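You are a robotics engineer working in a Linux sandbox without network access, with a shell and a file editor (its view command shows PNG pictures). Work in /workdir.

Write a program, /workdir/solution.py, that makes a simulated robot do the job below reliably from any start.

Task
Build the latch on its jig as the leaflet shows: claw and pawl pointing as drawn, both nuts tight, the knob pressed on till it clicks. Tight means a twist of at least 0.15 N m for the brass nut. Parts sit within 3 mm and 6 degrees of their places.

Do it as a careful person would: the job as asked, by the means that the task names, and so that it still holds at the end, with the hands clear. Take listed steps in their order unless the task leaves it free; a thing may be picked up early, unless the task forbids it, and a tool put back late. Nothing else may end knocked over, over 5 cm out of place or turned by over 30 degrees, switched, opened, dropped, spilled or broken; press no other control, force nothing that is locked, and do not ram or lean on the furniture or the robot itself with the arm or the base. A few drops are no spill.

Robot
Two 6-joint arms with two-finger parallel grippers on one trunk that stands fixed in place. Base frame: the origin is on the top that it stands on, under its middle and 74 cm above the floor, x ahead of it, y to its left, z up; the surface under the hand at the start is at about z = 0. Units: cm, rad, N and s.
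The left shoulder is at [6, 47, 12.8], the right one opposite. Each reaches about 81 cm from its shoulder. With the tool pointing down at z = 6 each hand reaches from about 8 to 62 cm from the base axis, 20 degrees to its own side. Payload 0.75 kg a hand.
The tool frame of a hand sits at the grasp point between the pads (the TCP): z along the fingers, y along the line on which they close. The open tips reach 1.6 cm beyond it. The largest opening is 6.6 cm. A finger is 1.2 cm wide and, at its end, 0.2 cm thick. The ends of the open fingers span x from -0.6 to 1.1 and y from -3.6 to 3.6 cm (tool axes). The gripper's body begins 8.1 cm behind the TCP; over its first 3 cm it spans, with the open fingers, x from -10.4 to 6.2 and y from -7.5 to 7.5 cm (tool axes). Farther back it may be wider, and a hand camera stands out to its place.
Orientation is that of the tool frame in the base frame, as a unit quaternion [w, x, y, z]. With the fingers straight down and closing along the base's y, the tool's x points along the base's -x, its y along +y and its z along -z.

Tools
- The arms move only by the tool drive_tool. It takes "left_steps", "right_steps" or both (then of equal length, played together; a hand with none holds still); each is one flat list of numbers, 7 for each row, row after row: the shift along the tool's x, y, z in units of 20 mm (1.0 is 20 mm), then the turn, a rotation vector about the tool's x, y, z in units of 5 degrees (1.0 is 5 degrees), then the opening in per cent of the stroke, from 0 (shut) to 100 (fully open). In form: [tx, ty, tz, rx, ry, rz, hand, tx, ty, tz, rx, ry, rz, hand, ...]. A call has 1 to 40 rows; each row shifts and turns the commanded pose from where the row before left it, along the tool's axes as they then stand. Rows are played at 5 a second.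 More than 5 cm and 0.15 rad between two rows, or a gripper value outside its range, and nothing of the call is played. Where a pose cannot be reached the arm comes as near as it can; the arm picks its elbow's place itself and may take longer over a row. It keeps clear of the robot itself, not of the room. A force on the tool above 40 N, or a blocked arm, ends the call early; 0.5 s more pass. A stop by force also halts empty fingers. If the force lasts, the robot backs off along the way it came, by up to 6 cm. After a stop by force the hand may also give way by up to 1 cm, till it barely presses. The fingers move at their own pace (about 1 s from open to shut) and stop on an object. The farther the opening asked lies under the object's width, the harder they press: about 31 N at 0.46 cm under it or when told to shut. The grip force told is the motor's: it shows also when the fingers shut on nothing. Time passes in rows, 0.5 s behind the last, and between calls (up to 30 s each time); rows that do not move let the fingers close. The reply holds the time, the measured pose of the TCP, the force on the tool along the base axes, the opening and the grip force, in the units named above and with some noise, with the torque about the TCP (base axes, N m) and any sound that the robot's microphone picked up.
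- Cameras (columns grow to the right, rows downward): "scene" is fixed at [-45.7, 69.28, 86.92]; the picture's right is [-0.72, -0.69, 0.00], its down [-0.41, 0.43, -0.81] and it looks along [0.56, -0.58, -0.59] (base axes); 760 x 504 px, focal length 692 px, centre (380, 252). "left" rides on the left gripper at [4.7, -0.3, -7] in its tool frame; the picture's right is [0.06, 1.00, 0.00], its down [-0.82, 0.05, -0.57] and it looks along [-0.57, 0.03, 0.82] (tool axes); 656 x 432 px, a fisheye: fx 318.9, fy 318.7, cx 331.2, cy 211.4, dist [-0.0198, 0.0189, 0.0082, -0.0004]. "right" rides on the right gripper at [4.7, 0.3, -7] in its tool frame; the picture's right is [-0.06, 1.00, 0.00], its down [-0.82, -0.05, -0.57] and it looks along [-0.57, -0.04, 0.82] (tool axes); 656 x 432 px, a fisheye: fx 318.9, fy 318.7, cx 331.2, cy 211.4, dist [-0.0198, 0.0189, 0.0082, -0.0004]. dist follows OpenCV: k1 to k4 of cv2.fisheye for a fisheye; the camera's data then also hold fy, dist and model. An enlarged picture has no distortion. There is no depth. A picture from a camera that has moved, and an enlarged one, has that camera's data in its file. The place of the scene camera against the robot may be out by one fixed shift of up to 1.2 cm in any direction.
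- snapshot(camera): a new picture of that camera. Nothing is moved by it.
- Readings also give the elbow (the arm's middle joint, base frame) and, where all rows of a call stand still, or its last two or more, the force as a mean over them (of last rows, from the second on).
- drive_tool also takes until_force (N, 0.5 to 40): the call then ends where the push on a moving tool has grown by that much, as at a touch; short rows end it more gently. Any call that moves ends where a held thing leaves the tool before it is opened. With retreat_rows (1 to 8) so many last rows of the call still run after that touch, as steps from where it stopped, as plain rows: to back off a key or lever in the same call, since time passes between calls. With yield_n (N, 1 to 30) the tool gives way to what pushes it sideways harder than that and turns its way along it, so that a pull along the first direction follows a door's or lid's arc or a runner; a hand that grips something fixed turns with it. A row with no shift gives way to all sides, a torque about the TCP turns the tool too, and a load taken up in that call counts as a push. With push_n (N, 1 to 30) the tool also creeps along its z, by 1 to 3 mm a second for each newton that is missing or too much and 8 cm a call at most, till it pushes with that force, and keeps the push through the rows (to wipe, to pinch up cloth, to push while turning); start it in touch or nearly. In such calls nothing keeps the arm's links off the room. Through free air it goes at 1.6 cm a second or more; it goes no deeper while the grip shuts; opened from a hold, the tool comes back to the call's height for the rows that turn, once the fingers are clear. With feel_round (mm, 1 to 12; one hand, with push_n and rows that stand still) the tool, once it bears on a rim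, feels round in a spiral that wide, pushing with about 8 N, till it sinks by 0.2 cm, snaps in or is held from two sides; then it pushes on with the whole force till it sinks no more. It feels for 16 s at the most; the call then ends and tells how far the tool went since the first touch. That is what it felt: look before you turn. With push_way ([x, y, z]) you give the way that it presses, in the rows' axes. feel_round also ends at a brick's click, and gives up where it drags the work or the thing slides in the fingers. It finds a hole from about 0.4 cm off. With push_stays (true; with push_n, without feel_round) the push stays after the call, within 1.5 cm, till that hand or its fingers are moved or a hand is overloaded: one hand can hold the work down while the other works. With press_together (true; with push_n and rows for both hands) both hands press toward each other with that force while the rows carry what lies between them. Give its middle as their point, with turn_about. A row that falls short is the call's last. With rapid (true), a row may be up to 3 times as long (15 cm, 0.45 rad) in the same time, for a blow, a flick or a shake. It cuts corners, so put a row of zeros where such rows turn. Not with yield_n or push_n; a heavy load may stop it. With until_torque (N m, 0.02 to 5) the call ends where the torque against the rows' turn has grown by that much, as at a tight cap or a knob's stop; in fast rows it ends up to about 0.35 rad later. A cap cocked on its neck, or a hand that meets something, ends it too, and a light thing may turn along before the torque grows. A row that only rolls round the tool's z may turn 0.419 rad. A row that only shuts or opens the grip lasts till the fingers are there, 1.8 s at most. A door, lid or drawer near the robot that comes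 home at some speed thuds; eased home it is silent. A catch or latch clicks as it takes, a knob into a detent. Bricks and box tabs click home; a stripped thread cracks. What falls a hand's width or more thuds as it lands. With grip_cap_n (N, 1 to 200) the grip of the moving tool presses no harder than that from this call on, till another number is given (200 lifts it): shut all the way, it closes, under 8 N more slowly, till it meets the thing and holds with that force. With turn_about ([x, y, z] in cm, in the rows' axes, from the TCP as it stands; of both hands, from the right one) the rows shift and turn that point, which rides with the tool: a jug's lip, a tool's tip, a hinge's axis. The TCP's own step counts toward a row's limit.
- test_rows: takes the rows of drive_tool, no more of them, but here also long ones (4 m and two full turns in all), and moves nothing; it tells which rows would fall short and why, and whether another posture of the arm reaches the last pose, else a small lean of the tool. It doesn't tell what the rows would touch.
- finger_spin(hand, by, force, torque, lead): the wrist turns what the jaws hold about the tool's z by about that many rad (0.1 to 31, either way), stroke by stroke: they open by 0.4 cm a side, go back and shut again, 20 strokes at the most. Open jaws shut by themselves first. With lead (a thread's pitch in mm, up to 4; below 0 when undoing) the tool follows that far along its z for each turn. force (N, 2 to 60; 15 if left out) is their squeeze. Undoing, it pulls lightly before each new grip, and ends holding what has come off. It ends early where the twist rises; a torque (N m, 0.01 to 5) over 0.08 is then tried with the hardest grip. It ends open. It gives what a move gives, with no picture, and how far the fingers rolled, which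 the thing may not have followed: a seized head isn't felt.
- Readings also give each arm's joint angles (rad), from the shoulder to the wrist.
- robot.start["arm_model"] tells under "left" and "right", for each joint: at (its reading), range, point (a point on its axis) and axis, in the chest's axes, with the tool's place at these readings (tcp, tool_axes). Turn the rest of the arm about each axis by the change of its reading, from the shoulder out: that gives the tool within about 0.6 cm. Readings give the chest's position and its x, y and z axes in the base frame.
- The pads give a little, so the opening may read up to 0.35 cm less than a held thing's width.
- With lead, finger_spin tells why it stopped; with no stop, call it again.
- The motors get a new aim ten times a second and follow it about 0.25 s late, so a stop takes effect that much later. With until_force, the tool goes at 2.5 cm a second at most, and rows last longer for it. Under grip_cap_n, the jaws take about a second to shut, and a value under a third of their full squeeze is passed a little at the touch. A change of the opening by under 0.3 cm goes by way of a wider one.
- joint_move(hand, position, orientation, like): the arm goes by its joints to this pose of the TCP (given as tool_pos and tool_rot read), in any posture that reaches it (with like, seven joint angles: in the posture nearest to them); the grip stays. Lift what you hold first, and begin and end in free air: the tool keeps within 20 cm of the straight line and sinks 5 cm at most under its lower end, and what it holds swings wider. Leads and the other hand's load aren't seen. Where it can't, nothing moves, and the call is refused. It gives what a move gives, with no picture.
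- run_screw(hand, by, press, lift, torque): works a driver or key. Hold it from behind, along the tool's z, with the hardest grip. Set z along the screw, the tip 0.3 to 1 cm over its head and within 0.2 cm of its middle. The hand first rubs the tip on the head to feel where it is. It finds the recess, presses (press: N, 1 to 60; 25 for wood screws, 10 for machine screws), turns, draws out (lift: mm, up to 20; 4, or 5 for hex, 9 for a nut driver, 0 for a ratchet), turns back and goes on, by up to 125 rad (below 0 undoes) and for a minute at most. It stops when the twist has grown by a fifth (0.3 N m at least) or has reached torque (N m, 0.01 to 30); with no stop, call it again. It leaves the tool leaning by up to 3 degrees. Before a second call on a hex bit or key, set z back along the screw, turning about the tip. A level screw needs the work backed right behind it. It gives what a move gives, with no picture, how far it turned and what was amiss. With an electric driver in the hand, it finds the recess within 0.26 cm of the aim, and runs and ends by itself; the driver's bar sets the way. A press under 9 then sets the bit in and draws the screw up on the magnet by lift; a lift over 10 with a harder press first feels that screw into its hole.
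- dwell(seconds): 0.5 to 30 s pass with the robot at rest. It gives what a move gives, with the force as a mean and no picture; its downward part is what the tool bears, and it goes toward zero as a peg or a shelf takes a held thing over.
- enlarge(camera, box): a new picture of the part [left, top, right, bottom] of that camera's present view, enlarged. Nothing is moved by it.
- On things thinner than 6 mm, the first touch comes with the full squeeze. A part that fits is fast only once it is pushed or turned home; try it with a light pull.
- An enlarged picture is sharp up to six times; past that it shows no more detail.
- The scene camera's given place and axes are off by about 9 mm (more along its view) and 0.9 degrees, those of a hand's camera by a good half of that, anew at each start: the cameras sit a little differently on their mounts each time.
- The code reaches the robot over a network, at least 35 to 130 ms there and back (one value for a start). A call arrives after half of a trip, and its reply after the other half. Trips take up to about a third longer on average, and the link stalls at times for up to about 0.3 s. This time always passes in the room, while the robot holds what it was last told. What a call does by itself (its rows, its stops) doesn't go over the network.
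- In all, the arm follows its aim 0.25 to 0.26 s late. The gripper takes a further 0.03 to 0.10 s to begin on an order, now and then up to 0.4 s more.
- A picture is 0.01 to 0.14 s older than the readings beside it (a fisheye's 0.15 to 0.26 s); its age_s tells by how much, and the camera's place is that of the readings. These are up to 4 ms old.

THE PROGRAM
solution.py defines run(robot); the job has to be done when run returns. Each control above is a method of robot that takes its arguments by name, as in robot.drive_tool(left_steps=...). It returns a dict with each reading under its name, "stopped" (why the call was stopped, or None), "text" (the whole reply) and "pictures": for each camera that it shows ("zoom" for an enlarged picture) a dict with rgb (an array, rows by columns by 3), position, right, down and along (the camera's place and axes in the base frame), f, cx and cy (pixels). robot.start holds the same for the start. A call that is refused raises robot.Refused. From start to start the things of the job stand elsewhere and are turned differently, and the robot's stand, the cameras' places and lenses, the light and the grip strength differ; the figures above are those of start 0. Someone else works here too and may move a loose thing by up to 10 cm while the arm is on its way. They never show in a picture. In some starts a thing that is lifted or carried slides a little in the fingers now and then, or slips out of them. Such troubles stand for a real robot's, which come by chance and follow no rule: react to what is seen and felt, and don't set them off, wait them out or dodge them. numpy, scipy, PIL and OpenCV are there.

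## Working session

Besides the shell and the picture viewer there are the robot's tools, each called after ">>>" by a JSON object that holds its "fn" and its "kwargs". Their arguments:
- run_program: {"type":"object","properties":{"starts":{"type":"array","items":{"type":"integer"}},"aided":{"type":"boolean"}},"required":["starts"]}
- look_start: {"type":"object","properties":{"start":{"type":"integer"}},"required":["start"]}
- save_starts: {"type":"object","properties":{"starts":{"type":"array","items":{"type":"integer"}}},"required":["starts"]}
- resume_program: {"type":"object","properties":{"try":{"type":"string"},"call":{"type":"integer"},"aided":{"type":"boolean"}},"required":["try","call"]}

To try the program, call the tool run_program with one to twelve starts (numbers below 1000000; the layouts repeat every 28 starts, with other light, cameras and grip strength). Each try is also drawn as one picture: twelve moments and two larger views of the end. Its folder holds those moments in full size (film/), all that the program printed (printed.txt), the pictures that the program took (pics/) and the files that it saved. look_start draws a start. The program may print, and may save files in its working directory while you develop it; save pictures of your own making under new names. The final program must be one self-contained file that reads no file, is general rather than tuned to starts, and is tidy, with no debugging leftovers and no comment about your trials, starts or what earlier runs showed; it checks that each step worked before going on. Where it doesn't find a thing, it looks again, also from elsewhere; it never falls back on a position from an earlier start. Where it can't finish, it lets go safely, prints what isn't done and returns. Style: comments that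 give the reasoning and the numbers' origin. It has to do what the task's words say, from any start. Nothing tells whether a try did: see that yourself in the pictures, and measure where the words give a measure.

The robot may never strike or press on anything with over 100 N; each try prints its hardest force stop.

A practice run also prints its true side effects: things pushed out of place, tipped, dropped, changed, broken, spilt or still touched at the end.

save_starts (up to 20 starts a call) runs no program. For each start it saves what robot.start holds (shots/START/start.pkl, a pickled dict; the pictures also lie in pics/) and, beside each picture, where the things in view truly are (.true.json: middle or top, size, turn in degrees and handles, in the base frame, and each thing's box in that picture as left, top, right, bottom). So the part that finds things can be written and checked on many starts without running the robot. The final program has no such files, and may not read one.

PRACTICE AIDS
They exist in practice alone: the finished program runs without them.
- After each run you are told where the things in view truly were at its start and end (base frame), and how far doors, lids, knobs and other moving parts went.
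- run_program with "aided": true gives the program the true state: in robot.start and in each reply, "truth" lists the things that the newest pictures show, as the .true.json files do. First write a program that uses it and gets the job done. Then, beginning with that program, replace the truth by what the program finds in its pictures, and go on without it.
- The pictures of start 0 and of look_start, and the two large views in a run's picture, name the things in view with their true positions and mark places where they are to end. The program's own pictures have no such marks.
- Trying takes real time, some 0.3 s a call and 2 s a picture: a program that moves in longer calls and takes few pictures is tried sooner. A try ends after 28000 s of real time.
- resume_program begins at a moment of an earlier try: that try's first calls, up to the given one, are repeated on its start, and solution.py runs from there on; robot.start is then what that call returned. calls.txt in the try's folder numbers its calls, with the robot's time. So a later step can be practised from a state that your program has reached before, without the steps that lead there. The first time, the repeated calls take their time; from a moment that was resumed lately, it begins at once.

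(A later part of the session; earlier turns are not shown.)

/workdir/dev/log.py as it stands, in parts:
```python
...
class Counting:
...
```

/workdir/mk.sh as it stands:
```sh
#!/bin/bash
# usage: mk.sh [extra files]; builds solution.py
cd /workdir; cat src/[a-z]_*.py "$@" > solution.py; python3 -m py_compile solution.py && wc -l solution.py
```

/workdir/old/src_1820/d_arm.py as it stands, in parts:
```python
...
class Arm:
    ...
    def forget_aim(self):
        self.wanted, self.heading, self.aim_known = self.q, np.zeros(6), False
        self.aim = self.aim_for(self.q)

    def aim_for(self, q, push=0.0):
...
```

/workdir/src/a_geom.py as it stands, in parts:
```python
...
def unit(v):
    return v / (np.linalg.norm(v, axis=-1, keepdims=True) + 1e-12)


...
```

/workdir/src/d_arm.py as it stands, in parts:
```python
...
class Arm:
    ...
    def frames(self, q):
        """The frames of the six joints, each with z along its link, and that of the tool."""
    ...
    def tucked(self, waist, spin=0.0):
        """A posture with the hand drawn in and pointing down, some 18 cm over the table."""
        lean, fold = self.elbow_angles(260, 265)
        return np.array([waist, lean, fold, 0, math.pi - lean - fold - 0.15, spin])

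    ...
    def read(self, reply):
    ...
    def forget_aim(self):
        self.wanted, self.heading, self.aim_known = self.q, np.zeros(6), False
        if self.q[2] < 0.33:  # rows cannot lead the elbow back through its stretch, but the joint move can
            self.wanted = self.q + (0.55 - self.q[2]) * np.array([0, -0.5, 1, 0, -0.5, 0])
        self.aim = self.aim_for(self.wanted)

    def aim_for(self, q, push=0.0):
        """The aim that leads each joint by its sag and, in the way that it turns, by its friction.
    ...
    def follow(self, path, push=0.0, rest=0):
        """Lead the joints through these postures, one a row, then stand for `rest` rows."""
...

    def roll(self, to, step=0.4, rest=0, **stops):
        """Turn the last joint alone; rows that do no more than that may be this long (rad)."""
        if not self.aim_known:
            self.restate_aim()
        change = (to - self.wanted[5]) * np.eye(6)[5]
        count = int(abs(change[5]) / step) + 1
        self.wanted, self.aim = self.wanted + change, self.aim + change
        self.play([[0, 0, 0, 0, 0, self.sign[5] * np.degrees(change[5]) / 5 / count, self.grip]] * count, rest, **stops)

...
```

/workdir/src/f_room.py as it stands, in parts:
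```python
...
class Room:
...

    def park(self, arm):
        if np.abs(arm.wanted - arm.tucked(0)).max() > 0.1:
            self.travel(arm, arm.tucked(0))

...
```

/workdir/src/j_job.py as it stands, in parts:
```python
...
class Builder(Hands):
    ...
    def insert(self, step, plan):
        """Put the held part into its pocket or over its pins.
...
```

```bash
cd /workdir && cat > dev/exp12.py <<'EOF'

def run(robot):
    r = Counting(robot)
    b = Builder(r)
    a = b.arms[0]
    print('start', a.q.round(3), 'aim', a.aim.round(3))
    for fold in (0.55, 0.75, 1.0):
        a.aim = a.q + (fold - a.q[2]) * np.array([0, -0.5, 1, 0, -0.5, 0])
        T = a.frames(a.aim)[6]
        x, y, z, w = Rotation.from_matrix(T[:3, :3]).as_quat().tolist()
        rep = robot.joint_move(hand='left', position=(T[:3, 3] / 10).tolist(), orientation=[w, x, y, z], like=np.insert(a.aim, 2, 0).tolist())
        a.read(rep)
        print(fold, a.aim.round(3), a.q.round(3), T[:3, 3].round(), a.told[:3, 3].round(), [l for l in rep['text'].split('\n') if not l.startswith(('left_', 'right_', 'chest'))])
EOF
./mk.sh dev/log.py dev/exp12.py
```

```text
2299 solution.py
```

>>> {"fn": "run_program", "kwargs": {"starts": [36], "aided": true}}

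```text
start 36: the program ran to its end; ended at 3 s after 3 calls; force stops 0; side effects: none; picture: runs/028_start36/film.png
truly, at the start (base frame, cm): latch bracket middle [22.9, 27.6, 1.6], turned -105.0 degrees; pivot bolt middle [29.8, 12.2, 1.8], turned -69.0 degrees; pivot bolt middle [20.7, 1.8, 1.8], turned 160.0 degrees; forked claw middle [25.9, -20.1, 0.4], turned 89.0 degrees; latch pawl middle [38.6, -44.7, 1.0], turned 130.0 degrees; cover strap middle [40.8, -26.5, 1.4], turned -125.0 degrees; brass nut middle [25.0, -37.7, 0.8], turned -98.0 degrees; brass nut middle [24.4, -29.2, 0.8], turned 20.0 degrees; release knob middle [37.1, 5.9, 1.3], turned -100.0 degrees; leaflet middle [53.1, 3.7, 13.3], turned -93.0 degrees; strap rest middle [40.8, -26.5, 0.6], turned -125.0 degrees; bracket rest middle [32.3, 27.6, 0.6], turned -54.0 degrees
truly, at the end (base frame, cm): latch bracket middle [22.9, 27.6, 1.6], turned -105.0 degrees; pivot bolt middle [29.8, 12.2, 1.8], turned -69.0 degrees; pivot bolt middle [20.7, 1.8, 1.8], turned 160.0 degrees; forked claw middle [25.9, -20.1, 0.4], turned 89.0 degrees; latch pawl middle [38.6, -44.7, 1.0], turned 130.0 degrees; cover strap middle [40.8, -26.5, 1.4], turned -125.0 degrees; brass nut middle [25.0, -37.7, 0.8], turned -98.0 degrees; brass nut middle [24.4, -29.2, 0.8], turned 20.0 degrees; release knob middle [37.1, 5.9, 1.3], turned -100.0 degrees; leaflet middle [53.1, 3.7, 13.3], turned -93.0 degrees; strap rest middle [40.8, -26.5, 0.6], turned -125.0 degrees; bracket rest middle [32.3, 27.6, 0.6], turned -54.0 degrees
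start [0.99 0.92 0.17 0.   2.1  0.98] aim [0.99 0.7  0.54 0.   1.91 0.98]
0.55 [0.99 0.73 0.55 0.   1.91 0.98] [0.99 1.   0.04 0.   2.19 0.98] [347.  33. 200.] [350.  30. 195.] ['clock: 1.2']
0.75 [0.99 0.64 0.75 0.   1.83 0.98] [0.99 1.01 0.04 0.   2.21 0.98] [339.  46. 187.] [348.  33. 191.] ['clock: 2.2']
1.0 [0.99 0.52 1.   0.   1.72 0.98] [0.99 1.03 0.03 0.   2.21 0.98] [324.  69. 173.] [348.  32. 176.] ['clock: 3.3']
```

```bash
cd /workdir && cat > dev/exp12.py <<'EOF'

def run(robot):
    r = Counting(robot)
    b = Builder(r)
    a = b.arms[0]
    k = int(open('/workdir/dev/k.txt').read()); open('/workdir/dev/k.txt', 'w').write(str(k + 1))
    def jm(aim, like=True):
        T = a.frames(aim)[6]
        x, y, z, w = Rotation.from_matrix(T[:3, :3]).as_quat().tolist()
        rep = robot.joint_move(hand='left', position=(T[:3, 3] / 10).tolist(), orientation=[w, x, y, z], **({'like': np.insert(aim, 2, 0).tolist()} if like else {}))
        a.read(rep)
        print(k, aim.round(3), a.q.round(3), T[:3, 3].round(), a.told[:3, 3].round(), [l for l in rep['text'].split('\n') if not l.startswith(('left_', 'right_', 'chest'))])
    q = a.q.copy()
    jm(a.tucked(q[0], q[5]))
    jm(a.tucked(0))
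EOF
echo 0 > dev/k.txt; ./mk.sh dev/log.py dev/exp12.py
```

```text
2301 solution.py
```

>>> {"fn": "run_program", "kwargs": {"starts": [36], "aided": true}}

```text
start 36: the program ran to its end; ended at 5 s after 2 calls; force stops 0; side effects: none; picture: runs/029_start36/film.png
truly, at the start (base frame, cm): latch bracket middle [22.9, 27.6, 1.6], turned -105.0 degrees; pivot bolt middle [29.8, 12.2, 1.8], turned -69.0 degrees; pivot bolt middle [20.7, 1.8, 1.8], turned 160.0 degrees; forked claw middle [25.9, -20.1, 0.4], turned 89.0 degrees; latch pawl middle [38.6, -44.7, 1.0], turned 130.0 degrees; cover strap middle [40.8, -26.5, 1.4], turned -125.0 degrees; brass nut middle [25.0, -37.7, 0.8], turned -98.0 degrees; brass nut middle [24.4, -29.2, 0.8], turned 20.0 degrees; release knob middle [37.1, 5.9, 1.3], turned -100.0 degrees; leaflet middle [53.1, 3.7, 13.3], turned -93.0 degrees; strap rest middle [40.8, -26.5, 0.6], turned -125.0 degrees; bracket rest middle [32.3, 27.6, 0.6], turned -54.0 degrees
truly, at the end (base frame, cm): latch bracket middle [22.9, 27.6, 1.6], turned -105.0 degrees; pivot bolt middle [29.8, 12.2, 1.8], turned -69.0 degrees; pivot bolt middle [20.7, 1.8, 1.8], turned 160.0 degrees; forked claw middle [25.9, -20.1, 0.4], turned 89.0 degrees; latch pawl middle [38.6, -44.7, 1.0], turned 130.0 degrees; cover strap middle [40.8, -26.5, 1.4], turned -125.0 degrees; brass nut middle [25.0, -37.7, 0.8], turned -98.0 degrees; brass nut middle [24.4, -29.2, 0.8], turned 20.0 degrees; release knob middle [37.1, 5.9, 1.3], turned -100.0 degrees; leaflet middle [53.1, 3.7, 13.3], turned -93.0 degrees; strap rest middle [40.8, -26.5, 0.6], turned -125.0 degrees; bracket rest middle [32.3, 27.6, 0.6], turned -54.0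 degrees
0 [ 0.99 -0.32  2.02  0.    1.29  0.98] [ 0.99  0.9   0.03 -0.    2.21  0.98] [220. 228. 195.] [343.  43. 249.] ['clock: 2.9']
0 [ 0.   -0.32  2.02  0.    1.29  0.  ] [ 0.62  0.91  0.02 -0.06  2.22  0.58] [350. 470. 195.] [483. 181. 247.] ['clock: 4.8']
```

```bash
cd /workdir && cat > dev/exp12.py <<'EOF'

def run(robot):
    r = Counting(robot)
    b = Builder(r)
    a = b.arms[0]
    def go(mms):
        out = unit(a.frames(a.q)[4][:3, 3] - a.shoulder) @ a.told[:3, :3]
        rep = robot.drive_tool(left_steps=np.ravel([[*(mm * out / 20), 0, 0, 0, 100] for mm in mms]).tolist())
        a.read(rep)
        print(mms, np.round(rep['left_joint angles'], 3).tolist(), a.told[:3, 3].round(), [l for l in rep['text'].split('\n') if not l.startswith(('left_', 'right_', 'chest'))])
    go([0, 0]); go([3, 0, 0]); go([3, 0, 0]); go([-2, 0]); go([-2, 0]); go([-2, 0]); go([-2, 0]); go([-2, 0])
    if a.q[2] < 0.2:
        go([10, 10, 0]); go([10, 0]); go([-10, 0]); go([-10, 0]); go([-10, 0])
EOF
./mk.sh dev/log.py dev/exp12.py
```

```text
2299 solution.py
```

>>> {"fn": "run_program", "kwargs": {"starts": [36], "aided": true}}

```text
start 36: the program ran to its end; ended at 12 s after 13 calls; force stops 0; side effects: none; picture: runs/030_start36/film.png
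truly, at the start (base frame, cm): latch bracket middle [22.9, 27.6, 1.6], turned -105.0 degrees; pivot bolt middle [29.8, 12.2, 1.8], turned -69.0 degrees; pivot bolt middle [20.7, 1.8, 1.8], turned 160.0 degrees; forked claw middle [25.9, -20.1, 0.4], turned 89.0 degrees; latch pawl middle [38.6, -44.7, 1.0], turned 130.0 degrees; cover strap middle [40.8, -26.5, 1.4], turned -125.0 degrees; brass nut middle [25.0, -37.7, 0.8], turned -98.0 degrees; brass nut middle [24.4, -29.2, 0.8], turned 20.0 degrees; release knob middle [37.1, 5.9, 1.3], turned -100.0 degrees; leaflet middle [53.1, 3.7, 13.3], turned -93.0 degrees; strap rest middle [40.8, -26.5, 0.6], turned -125.0 degrees; bracket rest middle [32.3, 27.6, 0.6], turned -54.0 degrees
truly, at the end (base frame, cm): latch bracket middle [22.9, 27.6, 1.6], turned -105.0 degrees; pivot bolt middle [29.8, 12.2, 1.8], turned -69.0 degrees; pivot bolt middle [20.7, 1.8, 1.8], turned 160.0 degrees; forked claw middle [25.9, -20.1, 0.4], turned 89.0 degrees; latch pawl middle [38.6, -44.7, 1.0], turned 130.0 degrees; cover strap middle [40.8, -26.5, 1.4], turned -125.0 degrees; brass nut middle [25.0, -37.7, 0.8], turned -98.0 degrees; brass nut middle [24.4, -29.2, 0.8], turned 20.0 degrees; release knob middle [37.1, 5.9, 1.3], turned -100.0 degrees; leaflet middle [53.1, 3.7, 13.3], turned -93.0 degrees; strap rest middle [40.8, -26.5, 0.6], turned -125.0 degrees; bracket rest middle [32.3, 27.6, 0.6], turned -54.0 degrees
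2.112, 0.983] [353.  26. 203.] ['clock: 1.0', "left joints allow a turn about the tool's z of: [4.014, -1.92]"]
[3, 0, 0] [0.988, 0.934, 0.0, 0.138, 0.002, 2.112, 0.983] [353.  26. 203.] ['clock: 2.2', "left joints allow a turn about the tool's z of: [4.014, -1.92]"]
[3, 0, 0] [0.988, 0.923, 0.0, 0.162, 0.002, 2.098, 0.983] [353.  25. 202.] ['clock: 3.0', 'left hand out of reach, approached as far as the arm can: row 1 (row 1: the arm is stretched; short by 0.3 cm and 0.0 rad)', "left joints allow a turn about the tool's z of: [4.014, -1.92]"]
[-2, 0] [0.988, 0.976, 0.0, 0.037, 0.002, 2.162, 0.983] [351.  28. 206.] ['clock: 3.9', "left joints allow a turn about the tool's z of: [4.014, -1.92]"]
[-2, 0] [0.988, 0.976, 0.0, 0.035, 0.002, 2.162, 0.983] [351.  28. 206.] ['clock: 4.9', "left joints allow a turn about the tool's z of: [4.014, -1.92]"]
[-2, 0] [0.988, 0.977, 0.0, 0.035, 0.002, 2.164, 0.983] [351.  28. 206.] ['clock: 5.9', "left joints allow a turn about the tool's z of: [4.014, -1.92]"]
[-2, 0] [0.988, 0.977, 0.0, 0.033, 0.002, 2.164, 0.983] [351.  28. 206.] ['clock: 6.7', 'left hand out of reach, approached as far as the arm can: row 1 (row 1: joint 3, 5 at its end (1 is at the shoulder); short by 0.3 cm and 0.0 rad)', "left joints allow a turn about the tool's z of: [4.014, -1.92]"]
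[-2, 0] [0.988, 0.983, 0.0, 0.065, 0.002, 2.155, 0.983] [352.  27. 196.] ['clock: 7.7', "left joints allow a turn about the tool's z of: [4.014, -1.92]"]
[10, 10, 0] [0.988, 0.93, 0.0, 0.185, 0.002, 2.093, 0.983] [353.  25. 192.] ['clock: 8.4', 'left hand out of reach, approached as far as the arm can: row 1 (row 1: the arm is stretched; short by 0.8 cm and 0.0 rad)', "left joints allow a turn about the tool's z of: [4.014, -1.92]"]
[10, 0] [0.988, 0.929, 0.0, 0.187, 0.002, 2.093, 0.983] [353.  25. 193.] ['clock: 9.2', 'left hand out of reach, approached as far as the arm can: row 1 (row 1: the arm is stretched; short by 1.0 cm and 0.0 rad)', "left joints allow a turn about the tool's z of: [4.014, -1.92]"]
[-10, 0] [0.988, 0.956, 0.0, 0.087, 0.003, 2.162, 0.983] [349.  31. 204.] ['clock: 10.2', "left joints allow a turn about the tool's z of: [4.014, -1.92]"]
[-10, 0] [0.988, 0.986, 0.0, 0.035, 0.003, 2.21, 0.983] [346.  35. 202.] ['clock: 11.2', "left joints allow a turn about the tool's z of: [4.014, -1.92]"]
[-10, 0] [0.988, 0.986, 0.0, 0.035, 0.003, 2.211, 0.983] [346.  35. 202.] ['clock: 12.2', "left joints allow a turn about the tool's z of: [4.014, -1.92]"]
```

```bash
cd /workdir && python3 - <<'EOF'
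def sub(p,a,b):
    s=open(p).read(); assert s.count(a)==1,(p,a,s.count(a)); open(p,'w').write(s.replace(a,b))
sub('src/d_arm.py','''        if self.q[2] < 0.33:  # rows cannot lead the elbow back through its stretch, but the joint move can
            self.wanted = self.q + (0.55 - self.q[2]) * np.array([0, -0.5, 1, 0, -0.5, 0])
        self.aim = self.aim_for(self.wanted)
''','''        self.aim = self.aim_for(self.q)
''')
sub('src/d_arm.py','''    def roll(self, to,''','''    def unbend(self):
        """Bring back an elbow that is stretched or past its stretch, where drawing the hand in would fold it wrongly.

        The hand is tipped inwards with the wrist at its stop (2.2 rad), which leaves the drive only the elbow for it.
        """
        if self.q[2] < 0.33:
            bent = self.q + (0.6 - self.q[2]) * np.array([0, -0.5, 1, 0, 0, 0])
            bent[4] = 2.18
            self.follow(np.linspace(self.q, bent, 7)[1:], rest=2)

    def roll(self, to,''')
EOF
cat > dev/exp12.py <<'EOF'

def run(robot):
    r = Counting(robot)
    b = Builder(r)
    for a in b.arms:
        print(a.q.round(3))
        try: a.unbend()
        except Trouble as t: print(t)
        print(a.q.round(3), a.wanted.round(3), a.told[:3, 3].round())
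        b.park(a)
        print(a.q.round(3), a.wanted.round(3))
EOF
./mk.sh dev/log.py dev/exp12.py
```

```text
2305 solution.py
```

>>> {"fn": "run_program", "kwargs": {"starts": [36,38], "aided": true}}

```text
start 36: the program ran to its end; ended at 13 s after 5 calls; force stops 0; side effects: none; picture: runs/031_start36/film.png
truly, at the start (base frame, cm): latch bracket middle [22.9, 27.6, 1.6], turned -105.0 degrees; pivot bolt middle [29.8, 12.2, 1.8], turned -69.0 degrees; pivot bolt middle [20.7, 1.8, 1.8], turned 160.0 degrees; forked claw middle [25.9, -20.1, 0.4], turned 89.0 degrees; latch pawl middle [38.6, -44.7, 1.0], turned 130.0 degrees; cover strap middle [40.8, -26.5, 1.4], turned -125.0 degrees; brass nut middle [25.0, -37.7, 0.8], turned -98.0 degrees; brass nut middle [24.4, -29.2, 0.8], turned 20.0 degrees; release knob middle [37.1, 5.9, 1.3], turned -100.0 degrees; leaflet middle [53.1, 3.7, 13.3], turned -93.0 degrees; strap rest middle [40.8, -26.5, 0.6], turned -125.0 degrees; bracket rest middle [32.3, 27.6, 0.6], turned -54.0 degrees
truly, at the end (base frame, cm): latch bracket middle [22.9, 27.6, 1.6], turned -105.0 degrees; pivot bolt middle [29.8, 12.2, 1.8], turned -69.0 degrees; pivot bolt middle [20.7, 1.8, 1.8], turned 160.0 degrees; forked claw middle [25.9, -20.1, 0.4], turned 89.0 degrees; latch pawl middle [38.6, -44.7, 1.0], turned 130.0 degrees; cover strap middle [40.8, -26.5, 1.4], turned -125.0 degrees; brass nut middle [25.0, -37.7, 0.8], turned -98.0 degrees; brass nut middle [24.4, -29.2, 0.8], turned 20.0 degrees; release knob middle [37.1, 5.9, 1.3], turned -100.0 degrees; bracket rest middle [32.3, 27.6, 0.6], turned -54.0 degrees; strap rest middle [40.8, -26.5, 0.6], turned -125.0 degrees
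[0.99 0.92 0.17 0.   2.1  0.98]
[0.99 0.7  0.62 0.   2.18 0.98] [0.99 0.7  0.6  0.   2.18 0.98] [313.  86. 206.]
[ 0.   -0.31  2.01 -0.    1.29 -0.  ] [ 0.   -0.32  2.02  0.    1.29  0.  ]
[ 0.66 -0.1   1.58 -0.    1.67  0.65]
[ 0.66 -0.1   1.58 -0.    1.67  0.65] [ 0.66 -0.1   1.58 -0.    1.67  0.65] [ 317. -272.  259.]
[-0.   -0.32  2.02  0.    1.29 -0.01] [ 0.   -0.32  2.02  0.    1.29  0.  ]

start 38: the program ran to its end; ended at 14 s after 5 calls; force stops 0; side effects: none; picture: runs/031_start38/film.png
truly, at the start (base frame, cm): latch bracket middle [26.9, 12.3, 2.0], turned 149.0 degrees; pivot bolt middle [11.4, -0.9, 1.8], turned -14.0 degrees; pivot bolt middle [41.4, -0.8, 1.8], turned -99.0 degrees; forked claw middle [20.2, -2.2, 0.4], turned 99.0 degrees; latch pawl middle [32.4, -22.2, 1.0], turned 22.0 degrees; cover strap middle [39.5, -36.7, 1.4], turned -72.0 degrees; brass nut middle [23.8, -17.7, 0.8], turned -100.0 degrees; brass nut middle [18.7, -12.3, 0.8], turned -25.0 degrees; release knob middle [26.3, -31.5, 1.3], turned 131.0 degrees; bracket rest middle [23.4, 17.7, 0.6], turned -99.0 degrees; leaflet middle [54.9, -15.3, 13.3], turned -87.0 degrees; strap rest middle [39.5, -36.7, 0.6], turned -72.0 degrees
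truly, at the end (base frame, cm): latch bracket middle [26.9, 12.3, 2.0], turned 149.0 degrees; pivot bolt middle [11.4, -0.9, 1.8], turned -14.0 degrees; pivot bolt middle [41.4, -0.8, 1.8], turned -99.0 degrees; forked claw middle [20.2, -2.2, 0.4], turned 99.0 degrees; latch pawl middle [32.4, -22.2, 1.0], turned 22.0 degrees; cover strap middle [39.5, -36.7, 1.4], turned -72.0 degrees; brass nut middle [23.8, -17.7, 0.8], turned -100.0 degrees; brass nut middle [18.7, -12.3, 0.8], turned -25.0 degrees; release knob middle [26.3, -31.5, 1.3], turned 131.0 degrees; strap rest middle [39.5, -36.7, 0.6], turned -72.0 degrees; bracket rest middle [23.4, 17.7, 0.6], turned -99.0 degrees; leaflet middle [54.9, -15.3, 13.3], turned -87.0 degrees
[ 0.99  0.84  0.26 -0.    2.05  0.98]
[0.99 0.67 0.62 0.   2.17 0.98] [ 0.99  0.68  0.6  -0.    2.18  0.98] [312.  87. 220.]
[ 0.01 -0.32  2.02  0.    1.28  0.01] [ 0.   -0.32  2.02  0.    1.29  0.  ]
[ 0.85 -0.07  1.31  0.    1.92  0.85]
[ 0.85 -0.07  1.31  0.    1.92  0.85] [ 0.85 -0.07  1.31  0.    1.92  0.85] [ 270. -229.  329.]
[-0.01 -0.32  2.02  0.    1.29 -0.01] [ 0.   -0.32  2.02  0.    1.29  0.  ]
```

```bash
cd /workdir && python3 - <<'EOF'
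def sub(p,a,b):
    s=open(p).read(); assert s.count(a)==1,(p,a,s.count(a)); open(p,'w').write(s.replace(a,b))
sub('src/d_arm.py','''        if self.q[2] < 0.33:
''','''        if self.q[2] < 0.33 and self.q[4] > 1.8:
''')
sub('src/f_room.py','''    def park(self, arm):
''','''    def park(self, arm):
        arm.unbend()
''')
EOF
awk '$1>=488 && $1<=680' runs/027_start56/log.txt | cut -c1-200 | head -30; echo; awk '$1>=386' runs/027_start61/log.txt | cut -c1-200 | head -50; echo;  awk '$1>=728 && $1<=850' runs/027_start66/log.txt | cut -c1-200 | head -30
```

```text
  490 DROP bracket from [362.69 -44.82 102.48]
  493 RECOVER Missing('the bracket is lost from sight')
  506   v52 r jig ok sup 0.78 shown 0.67 sur 0 [-0.2  -0.49 -0.57] [-0.08  0.03 -0.01] post 0.78 
  529   v53 r jig ok sup 0.90 shown 0.15 sur 0 [-0.15  0.55  0.33] [ 0.08 -0.01  0.03] post 0.86 
  551   v54 r jig ok sup 0.77 shown 0.60 sur 1 [ 0.46 -0.69  0.2 ] [-0.07 -0.06  0.  ] post 0.76 
  551 patch bracket 0.00 6.00 0.92 0.63
  551   v54 r bracket ok sup 0.92 shown 0.62 sur 0 [-0.62 -0.14  1.73] [ 0.5  -2.22  0.04] post 0.91 | true [-4.8 -2.   0.5] yaw -1 tilt 7
  556   v55 r jig ok sup 0.96 shown 0.18 sur 1 [ 0.53  0.09 -0.44] [-0.01 -0.07  0.08] post 0.96 
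  556 STRAYED bracket 0.85 0.91
  556   v55 r bracket ok sup 0.91 shown 0.44 sur 0 [-0.5  -0.02 -0.72] [-1.82  0.93 -0.18] post 0.91 | true [-4.3 -2.   1.1] yaw -0 tilt 7
  621   v56 r jig ok sup 0.92 shown 0.18 sur 2 [-0.42  0.05 -0.36] [-0.09  0.06 -0.08] post 0.91 
  621   v56 r bracket ok sup 0.90 shown 0.50 sur 0 [ 0.38 -0.22  0.18] [1.36 1.89 0.08] post 0.90 | true [-4.6 -1.7  0.7] yaw -0 tilt 7
  621 RECOVER Trouble('no grip is free for the bracket')

  388 DROP pawl from [400.61 -44.19  94.06]
  390 RECOVER Missing('the pawl is lost from sight')
  395   v47 r jig ok sup 0.96 shown 0.25 sur 0 [-0.53  0.6  -0.15] [ 0.06  0.1  -0.05] post 0.97 
  395 patch pawl 0.00 0.00 0.68 0.99
  395 patch pawl 0.00 12.00 0.67 0.96
  395 patch pawl 163.29 0.00 0.97 0.95
  395 patch pawl 163.29 12.00 0.85 0.99
  395   v47 r pawl ok sup 0.97 shown 0.95 sur 0 [ 0.09  0.28 -0.92] [ 0.89 -0.32 -0.09] post 0.96 | true [-3.1  6.6  2.9] yaw 50 tilt 163
  400   v48 r pawl ok sup 0.83 shown 0.55 sur 1 [ 0.18 -0.74  1.32] [-0.03 -0.9  -0.47] post 0.83 | true [-3.2  7.   1.6] yaw 55 tilt 163
  406   v49 r pawl ok sup 0.90 shown 0.53 sur 0 [-0.08 -0.42  1.23] [ 1.54  0.23 -0.46] post 0.88 | true [-3.1  7.4  0.4] yaw 63 tilt 163
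  406 RECOVER Trouble('no grip is free for the pawl')
  414   v50 r pawl ok sup 0.88 shown 0.52 sur 1 [1.16 0.37 1.01] [ 3.81 -2.91 -1.33] post 0.87 | true [-4.2  7.  -0.5] yaw 95 tilt 163
  414 RECOVER Trouble('no grip is free for the pawl')
  423   v51 r jig NO sup 0.87 shown 0.05 sur 2 [-0.43  0.45  0.05] [-0.03 -0.05  0.02]  
  423   v51 r pawl ok sup 0.89 shown 0.50 sur 1 [-0.02  0.06 -1.45] [-1.79 -3.53 -0.52] post 0.88 | true [-4.2  7.   0.9] yaw 111 tilt 163
  423 RECOVER Trouble('no grip is free for the pawl')
  433   v52 r pawl ok sup 0.88 shown 0.53 sur 0 [-0.   -0.06 -0.47] [-0.84 -0.3   0.03] post 0.87 | true [-4.2  7.   1.3] yaw 111 tilt 163
  433 RECOVER Trouble('no grip is free for the pawl')
  442   v53 r pawl ok sup 0.90 shown 0.50 sur 1 [ 0.34 -0.54  2.64] [-3.85 -2.06  0.66] post 0.90 | true [-4.5  7.6 -1.2] yaw 114 tilt 163
  442 RECOVER Trouble('no grip is free for the pawl')
  452   v54 r pawl ok sup 0.88 shown 0.51 sur 0 [-0.29  0.29 -1.36] [ 0.87  1.48 -0.72] post 0.87 | true [-4.3  7.3  0.1] yaw 103 tilt 163
  452 RECOVER Trouble('no grip is free for the pawl')
  462   v55 r pawl ok sup 0.87 shown 0.52 sur 0 [-0.17  0.23 -0.36] [0.36 0.38 0.2 ] post 0.85 | true [-4.1  7.1  0.4] yaw 101 tilt 163
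  462 RECOVER Trouble('no grip is free for the pawl')
  470   v56 r pawl ok sup 0.90 shown 0.51 sur 0 [ 0.25 -0.67  2.07] [-1.73 -1.8   0.46] post 0.89 | true [-4.3  7.7 -1.6] yaw 110 tilt 163
  470 RECOVER Trouble('no grip is free for the pawl')
  470 RELAY pawl right 12.70 1.78 [146.57 187.81  25.09] 171.17 70.00
  487   v57 r pawl ok sup 0.86 shown 0.95 sur 4 [-2.9   0.94 -3.32] [-0.88  7.03  0.59] post 0.88 | true [-2.1  6.7  1.6] yaw 48 tilt 163
  487 refound 6.23
  487 Traceback (most recent call last):
  File "solution.py", line 2176, in run
    builder.build()
    ~~~~~~~~~~~~~^^
  File "solution.py", line 2157, in build
    self.persist(self.fit, step)
    ~~~~~~~~~~~~^^^^^^^^^^^^^^^^
  File "solution.py", line 2149, in persist
    raise trouble
  File "solution.py", line 2146, in persist
    return action(*arguments)
  File "solution.py", line 2017, in fit
    plan = self.fetch(step)
  File "solution.py", line 1838, in fetch
    self.relay(things[0], step)
    ~~~~~~~~~~^^^^^^^^^^^^^^^^^
  File "solution.py", line 1819, in relay
    self.pick(thing, plan.arm, plan.grip)
    ~~~~~~~~~^^^^^^^^^^^^^^^^^^^^^^^^^^^^
  File "solution.py", line 1681, in pick
    self.take_hold(thing, arm, grip)

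  728 DROP strap from [ 395.01 -329.39  119.04]
  731 RECOVER Missing('the strap is lost from sight')
  735   v86 r jig ok sup 0.86 shown 0.25 sur 1 [0.14 1.43 0.22] [0.19 0.   0.  ] post 0.86 
  738 patch strap 0.00 6.00 0.93 1.00
  738   v87 r strap ok sup 0.95 shown 1.00 sur 0 [-0.19  0.14 -0.76] [-0.05 -0.07 -0.06] post 0.96 | true [ 6.   7.1 -3.8] yaw 1 tilt 0
  742   v88 r strap ok sup 0.84 shown 0.26 sur 3 [-0.76  0.6  -4.74] [-1.14  2.6   0.44] post 0.82 | true [6.7 6.4 0.6] yaw 1 tilt 0
  742 PLAN strap right 3.59 2.11 0.04
  755   v89 r strap NO sup 0.24 shown 0.54 sur 30 [-16.  -27.1   4.7] [ 1.08  4.54 18.8 ]  | true [-0.3 76.4  0.6] yaw -34 tilt 0
  755 RECOVER Missing('the strap is lost from sight')
  766   v90 r jig NO sup 0.79 shown 0.11 sur 0 [-0.66  0.23  0.5 ] [0.03 0.07 0.02]  
  766 patch strap 0.00 6.00 0.91 0.48
  766   v90 r strap ok sup 0.95 shown 0.48 sur 0 [ 0.52  0.75 -0.87] [ 2.61  1.02 -1.39] post 0.92 | true [ 6.7  6.4 -5.5] yaw 1 tilt 0
  770 STRAYED strap 0.63 0.80
  770   v91 r strap ok sup 0.80 shown 0.77 sur 2 [ 1.14 -0.26 -6.42] [ 0.4  -5.42 -0.51] post 0.58 | true [5.5 6.6 0.8] yaw 1 tilt 0
  816   v92 r strap ok sup 0.78 shown 0.60 sur 1 [ 0.72  0.84 -0.79] [ 1.83 -3.37 -0.03] post 0.76 | true [4.8 5.9 1.5] yaw 1 tilt 0
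  816 RECOVER Trouble('no grip is free for the strap')
```

```bash
cd /workdir && python3 - <<'EOF'
from PIL import Image
ims=[Image.open('runs/027_start%d/film.png'%s).crop((0,600,640,1000)) for s in (56,58,59,66)]
m=Image.new('RGB',(1280,800))
for i,im in enumerate(ims): m.paste(im,((i%2)*640,(i//2)*400))
m.save('view/a.png')
EOF
```

```text
(no output)
```

```bash
cd /workdir && python3 - <<'EOF'
from PIL import Image
fs=['027_start56/v054.jpg','027_start56/v055.jpg','027_start66/v090.jpg','027_start66/v092.jpg','027_start61/v047.jpg','027_start61/v050.jpg']
m=Image.new('RGB',(1500,1000))
for i,f in enumerate(fs): m.paste(Image.open('runs/'+f).resize((500,500)),((i%3)*500,(i//3)*500))
m.save('view/b.png')
EOF
```

```text
(no output)
```

View /workdir/view/b.png

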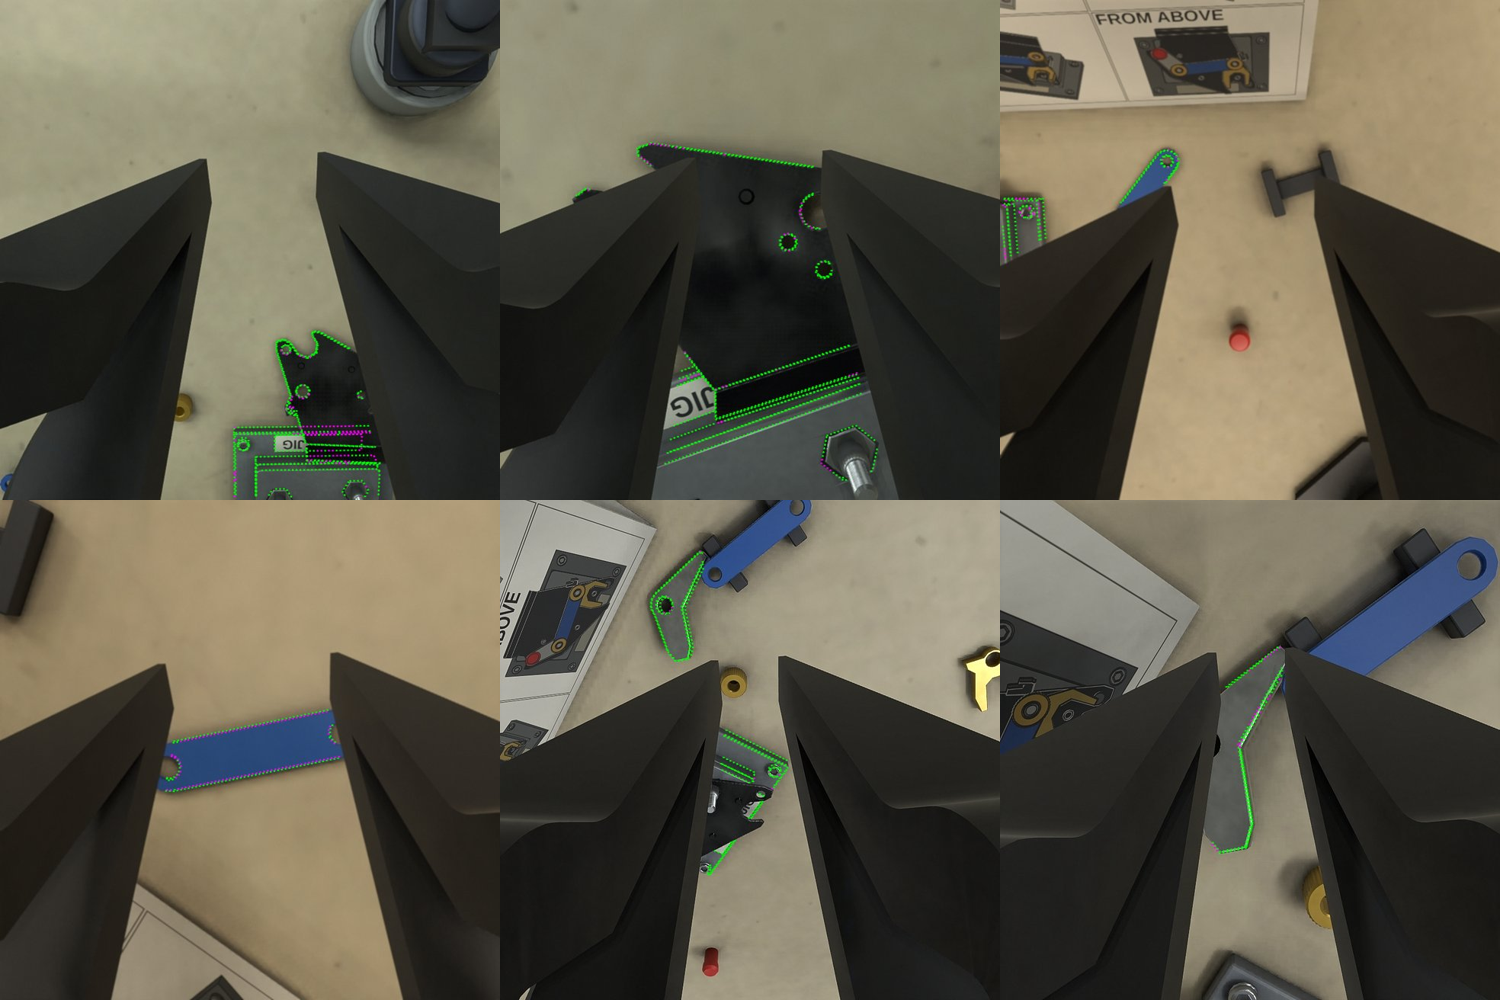

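View /workdir/view/a.png

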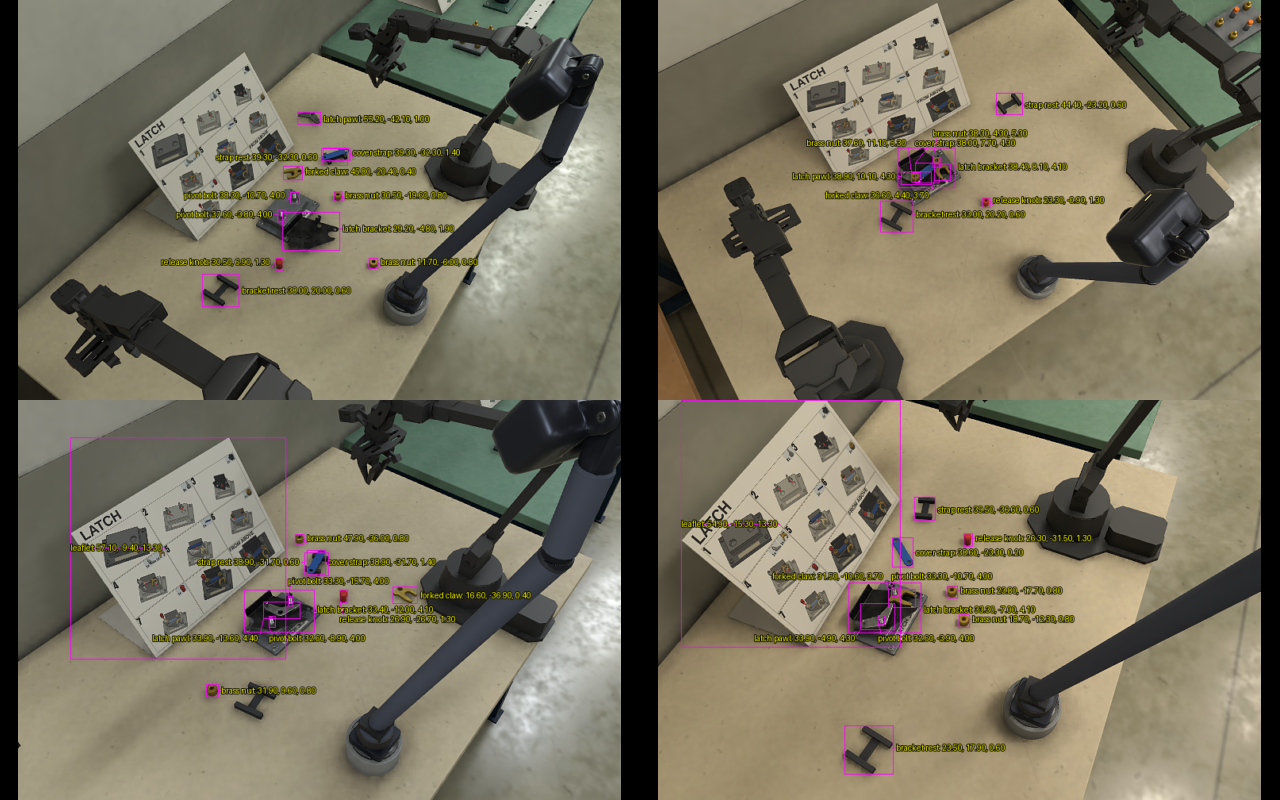

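```bash
cd /workdir && grep -B6 -A6 "RECOVER Trouble('the right arm fell" runs/027_start37/log.txt runs/027_start62/log.txt -h | cut -c1-260; awk '$1>=470 && $1<=505' runs/027_start67/log.txt | grep -v creep | cut -c1-200; awk '$1>=660 && $1<=775' runs/027_start67/log.txt | grep -v creep | cut -c1-200
```

```text
 1144 tighten [0.1 0.  0.2] [-1.4 -1.7  3.5] 2.27 19.00
 1145 tighten [-0.04  0.07  0.29] [0.2 2.7 6. ] 2.31 19.00
 1147 tighten [-0.03  0.1   0.36] [1.7 2.1 5.7] 2.36 19.10
 1148 tighten [0.01 0.13 0.36] [1.3 1.4 3.9] 2.40 19.10
 1150 tighten [-0.1   0.11  0.38] [0.7 2.8 4.1] 2.45 19.40
 1151   ! call 845 drive_tool None | right hand out of reach, approached as far as the arm can: row 1 (row 1: the arm can't take that pose from this posture; short by 0.0 cm and 0.052 rad) / right joints allow a turn about the tool's z of: [0.524, -5.411]
 1151 RECOVER Trouble('the right arm fell short')
 1164   v94 r nut ok sup 0.95 shown 0.95 sur 3 [-0.22 -1.32 -6.94] [-0.05 -0.15  0.23] post 0.95 | true [-4.6 -0.3 -2.4] yaw 0 tilt 0
 1164 refound 6.87
 1167 creep 28 [-0.92  0.71  1.66]
 1168 creep 20 [-0.77  0.56  0.74]
 1168   v95 r nut ok sup 0.95 shown 0.97 sur 2 [ 0.13 -0.27 -0.63] [-0.05 -0.05  0.12] post 0.95 | true [-4.6 -0.1 -1.7] yaw 0 tilt 0
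 1170 creep 13 [-1.    0.73 -0.03]
--
  812 tighten [0.11 0.02 0.23] [ 0.  -3.8  5. ] -1.27 19.20
  814 tighten [-0.07  0.16  0.26] [2.  1.7 5.7] -1.23 19.20
  815 tighten [0.1  0.05 0.32] [-1.3 -3.5  5.2] -1.18 19.20
  816 tighten [-0.02 -0.15  0.36] [-0.8 -2.5  4.9] -1.14 19.30
  818 tighten [-0.07 -0.16  0.41] [-1.2 -2.5  6. ] -1.10 19.30
  820   ! call 578 drive_tool None | right hand out of reach, approached as far as the arm can: row 1 (row 1: the arm can't take that pose from this posture; short by 0.0 cm and 0.052 rad) / right joints allow a turn about the tool's z of: [4.014, -1.92]
  820 RECOVER Trouble('the right arm fell short')
  828   v83 r nut ok sup 0.93 shown 0.95 sur 2 [-0.18 -0.72 -5.88] [ 0.19 -0.08 -0.02] post 0.93 | true [ 0.2  0.9 -2.7] yaw 0 tilt 180
  828 refound 5.43
  831 creep 28 [-0.57  0.65 -0.34]
  832 creep 20 [0.32 1.8  0.05]
  832   v84 r nut ok sup 0.95 shown 0.96 sur 2 [-0.07  0.34 -1.26] [ 0.05 -0.17  0.05] post 0.93 | true [ 0.3  0.7 -1.9] yaw 0 tilt 180
  834 creep 13 [ 1.23 -0.35  0.45]
--
  857 creep 0 [-1.58  0.41 -0.11]
  860 tighten [ 0.05 -0.02  0.09] [-1.1 -3.1  4.6] -2.60 19.10
  861 tighten [-0.04  0.07  0.26] [0.4 0.8 5.4] -2.56 19.10
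  862 tighten [-0.05  0.11  0.33] [0.5 1.8 4.8] -2.53 19.10
  864 tighten [-0.06  0.08  0.42] [0.6 1.5 5.5] -2.49 19.40
  866   ! call 612 drive_tool None | right hand out of reach, approached as far as the arm can: row 1 (row 1: the arm can't take that pose from this posture; short by 0.0 cm and 0.052 rad) / right joints allow a turn about the tool's z of: [5.411, -0.524]
  866 RECOVER Trouble('the right arm fell short')
  876   v85 r nut ok sup 0.93 shown 0.95 sur 0 [ 0.05  0.01 -0.05] [-0.08 -0.39 -0.1 ] post 0.93 | true [ 0.2  0.7 -1.8] yaw -0 tilt 180
  876 refound 0.15
  880 creep 28 [ 1.26 -0.65  1.01]
  881 creep 20 [0.66 0.27 0.31]
  881   v86 r nut ok sup 0.94 shown 0.96 sur 3 [-0.05 -0.16 -0.99] [-0.01  0.03 -0.26] post 0.92 | true [ 0.2  0.8 -1. ] yaw -0 tilt 180
  883 creep 13 [ 0.32  0.01 -0.18]
  478 PLAN right bolt right 0.67 0.11 0.04
  490   v50 r bolt ok sup 0.95 shown 1.00 sur 1 [ 1.09  0.87 -0.44] [ 0.05  0.01 -0.81] post 0.94 | true [ 5.2 -0.4 -0.5] yaw 0 tilt 0
  490 refound 1.03
  494   v51 r bolt ok sup 0.92 shown 1.00 sur 1 [-0.2  -0.24 -0.42] [-0.15 -0.04  0.06] post 0.90 | true [ 5.4 -0.2 -0.5] yaw 0 tilt 0
  500 grip bolt 17.70 10.80 [-1.78 -0.97  2.81  0.   -0.01  0.  ]
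  502 RECOVER Trouble('the fingers did not close well on the bolt')
  660 miss [0.12]
  662 miss [0.49]
  663 down 8.40 [0.4  0.88 0.99] [0.7 1.  2.4]
  664 down 6.40 [0.4  1.08 1.19] [0.2 0.9 5.6]
  665 down 3.90 [1.   0.71 3.19] [-0.6 -1.6  6.8]
  666   v71 r jig ok sup 0.90 shown 0.46 sur 1 [0.15 0.06 0.08] [ 0.04 -0.04 -0.02] post 0.88 
  666   v71 r bolt ok sup 0.86 shown 0.76 sur 1 [-0.23  0.35  0.35] [0.36 1.1  2.17] post 0.88 | true [ 3.9 -0.5 -0.2] yaw -4 tilt 2
  666 load bolt 9.50 [ 0.13  0.24 -0.18] [-0.32  1.12 -2.17]
  666 heights [6.6]
  672   v72 r jig ok sup 0.90 shown 0.44 sur 0 [ 0.09 -0.08 -0.11] [-0.02 -0.    0.03] post 0.89 
  672   v72 r bolt ok sup 0.93 shown 0.76 sur 1 [ 0.19 -0.28 -0.35] [-0.09 -0.15 -0.39] post 0.87 | true [ 4.  -0.1 -0.9] yaw -4 tilt 1
  672 load bolt 9.50 [-0.05 -0.15  0.13] [ 0.1  -0.16  0.39]
  674 miss [0.08]
  675 miss [0.23]
  676 miss [0.83]
  678 down 8.40 [0.44 1.52 1.65] [0.5 0.4 2.9]
  678 down 6.40 [-0.15  1.01  1.76] [1.3 1.2 2.6]
  680 down 3.90 [0.58 1.33 4.05] [ 0.3 -0.6  6.9]
  681   v73 r jig ok sup 0.92 shown 0.44 sur 0 [0.02 0.01 0.09] [-0.01 -0.01  0.01] post 0.92 
  681   v73 r bolt ok sup 0.86 shown 0.77 sur 0 [ 0.13 -0.07  0.2 ] [0.71 1.73 0.07] post 0.87 | true [ 3.7 -0.5 -0.5] yaw -3 tilt 3
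  681 load bolt 9.50 [-0.2  -0.02 -0.13] [-0.03  1.86 -0.09]
  681 heights [7.9]
  687   v74 r jig ok sup 0.91 shown 0.45 sur 1 [-0.06  0.14 -0.16] [0.03 0.01 0.  ] post 0.92 
  687   v74 r bolt ok sup 0.91 shown 0.76 sur 1 [ 0.32 -0.21 -0.2 ] [-0.04 -0.04 -0.26] post 0.89 | true [ 3.5 -0.6  0.1] yaw -3 tilt 1
  687 load bolt 9.50 [-0.16 -0.06  0.05] [ 0.07 -0.04  0.25]
  689 RECOVER Missing('the bolt is lost from sight')
  697   v75 r jig ok sup 0.89 shown 0.66 sur 0 [-0.19 -0.14  0.03] [-0.07  0.02 -0.02] post 0.89 
  697   v75 r bolt NO sup 0.64 shown 0.88 sur 4 [-2.43  2.28 12.17] [-1.58 -3.95  0.9 ]  | true [ 9.8 -3.8  2.4] yaw 1 tilt 32
  701   v76 r jig ok sup 0.89 shown 0.66 sur 0 [0.32 0.16 0.18] [-0.01 -0.04  0.  ] post 0.88 
  701 STRAYED bolt 0.60 0.65
  701   v76 r bolt ok sup 0.65 shown 0.97 sur 7 [ 2.43 -1.27  7.12] [ 8.72 16.82 -0.45] post 0.65 | true [ 7.4 -2.7 -4.9] yaw 1 tilt 32
  701 PLAN right bolt right 0.92 0.11 0.02
  715 STRAYED bolt 0.80 0.92
  715   v77 r bolt ok sup 0.92 shown 1.00 sur 4 [ 4.13 -2.38 -2.33] [ 5.83 10.76  1.78] post 0.92 | true [ 3.4 -0.4 -2.5] yaw -1 tilt 32
  715 refound 3.02
  720 STRAYED bolt 0.84 0.92
  720   v78 r bolt ok sup 0.92 shown 0.88 sur 4 [-0.1  -0.49 -1.49] [ 0.39  0.59 -2.33] post 0.90 | true [ 3.1  0.2 -1.4] yaw 2 tilt 32
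  727 grip bolt 9.70 10.80 [-0.03  0.55  0.92 -0.    0.   -0.  ]
  730   v79 r bolt ok sup 0.93 shown 0.64 sur 3 [-1.31  0.15 -0.85] [1.04 0.54 0.92] post 0.92 | true [ 3.8 -0.4 -1.1] yaw -1 tilt 32
  730 load bolt 9.70 [-0.96  0.35  1.32] [ 0.53 -0.76 -1.25]
  734   v80 r jig ok sup 0.91 shown 0.57 sur 2 [ 0.33 -0.12  0.77] [-0.11  0.1  -0.  ] post 0.86 
  734 STRAYED bolt 0.75 0.86
  734   v80 r bolt ok sup 0.86 shown 0.66 sur 0 [ 0.17 -0.45 -1.44] [ 0.49 -0.61 -1.34] post 0.86 | true [ 4.2 -0.3  0.9] yaw 1 tilt 1
  734 load bolt 9.70 [-0.03  0.4   1.47] [0.41 0.45 1.46]
  738   v81 r jig ok sup 0.87 shown 0.54 sur 2 [0.03 0.2  0.22] [ 0.01  0.14 -0.04] post 0.84 
  738   v81 r bolt ok sup 0.83 shown 0.66 sur 1 [0.08 0.17 0.26] [-0.34  0.03  1.68] post 0.85 | true [ 4.8 -0.4  0.9] yaw -1 tilt 0
  738 load bolt 9.70 [ 0.01 -0.11 -0.14] [ 0.01  0.09 -1.7 ]
  742 miss [0.68]
  742 miss [0.59]
  744 miss [0.52]
  745 miss [0.84]
  748   v82 r jig ok sup 0.86 shown 0.54 sur 2 [-0.08 -0.14  0.11] [-0.14  0.1   0.01] post 0.86 
  748   v82 r bolt ok sup 0.84 shown 0.66 sur 0 [-0.04  0.03 -0.18] [-0.25 -0.03 -0.04] post 0.81 | true [ 4.9 -0.1  1.7] yaw -1 tilt 1
  748 load bolt 9.70 [-0.06  0.    0.12] [-0.2   0.1   0.01]
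  751 miss [0.49]
  752 miss [0.23]
  753 miss [0.23]
  754 down 8.39 [0.45 0.02 0.74] [0.1 1.4 2.5]
  755 down 6.39 [ 0.12 -0.62 -0.06] [0.  0.  2.3]
  756 down 3.89 [-0.41  0.15  1.6 ] [-2.7 -1.6  8.2]
  758 down 0.00 [-0.25  0.03 -0.51] [-0.5 -0.3  2.4]
  758   v83 r jig ok sup 0.92 shown 0.48 sur 1 [-0.05  0.02 -0.16] [-0.07  0.1   0.01] post 0.89 
  758   v83 r bolt ok sup 0.87 shown 0.59 sur 2 [-0.59  0.15  0.  ] [-0.2   0.68  2.77] post 0.87 | true [ 5.3 -0.2  1.7] yaw -3 tilt 1
  758 load bolt 9.70 [-0.53  0.03 -0.19] [ 0.16 -0.56 -2.79]
  758 heights [-0.35]
  758 before release [ -0.14  -0.83  -0.35  -0.26  -0.42 -57.1 ]
  763   v84 r jig ok sup 0.93 shown 0.63 sur 1 [-0.05  0.   -0.38] [-0.11  0.08 -0.04] post 0.84 
  763   v84 r bolt ok sup 0.79 shown 0.94 sur 1 [-0.39 -0.23 -0.72] [ 0.38 -0.18 -1.25] post 0.78 | true [ 3.9 -0.8 -0.2] yaw 2 tilt 0
  763 INSPECT right bolt [ 0.12 -0.26] [-0.43] 0.41 -1.24
  763 CHECKPOINT right bolt call 631 wall 1164 cpu 152 rss 208 MB
  772 RELAY bracket left 1.27 0.00 [124.21 150.91   0.  ] 8.56 0.00
```

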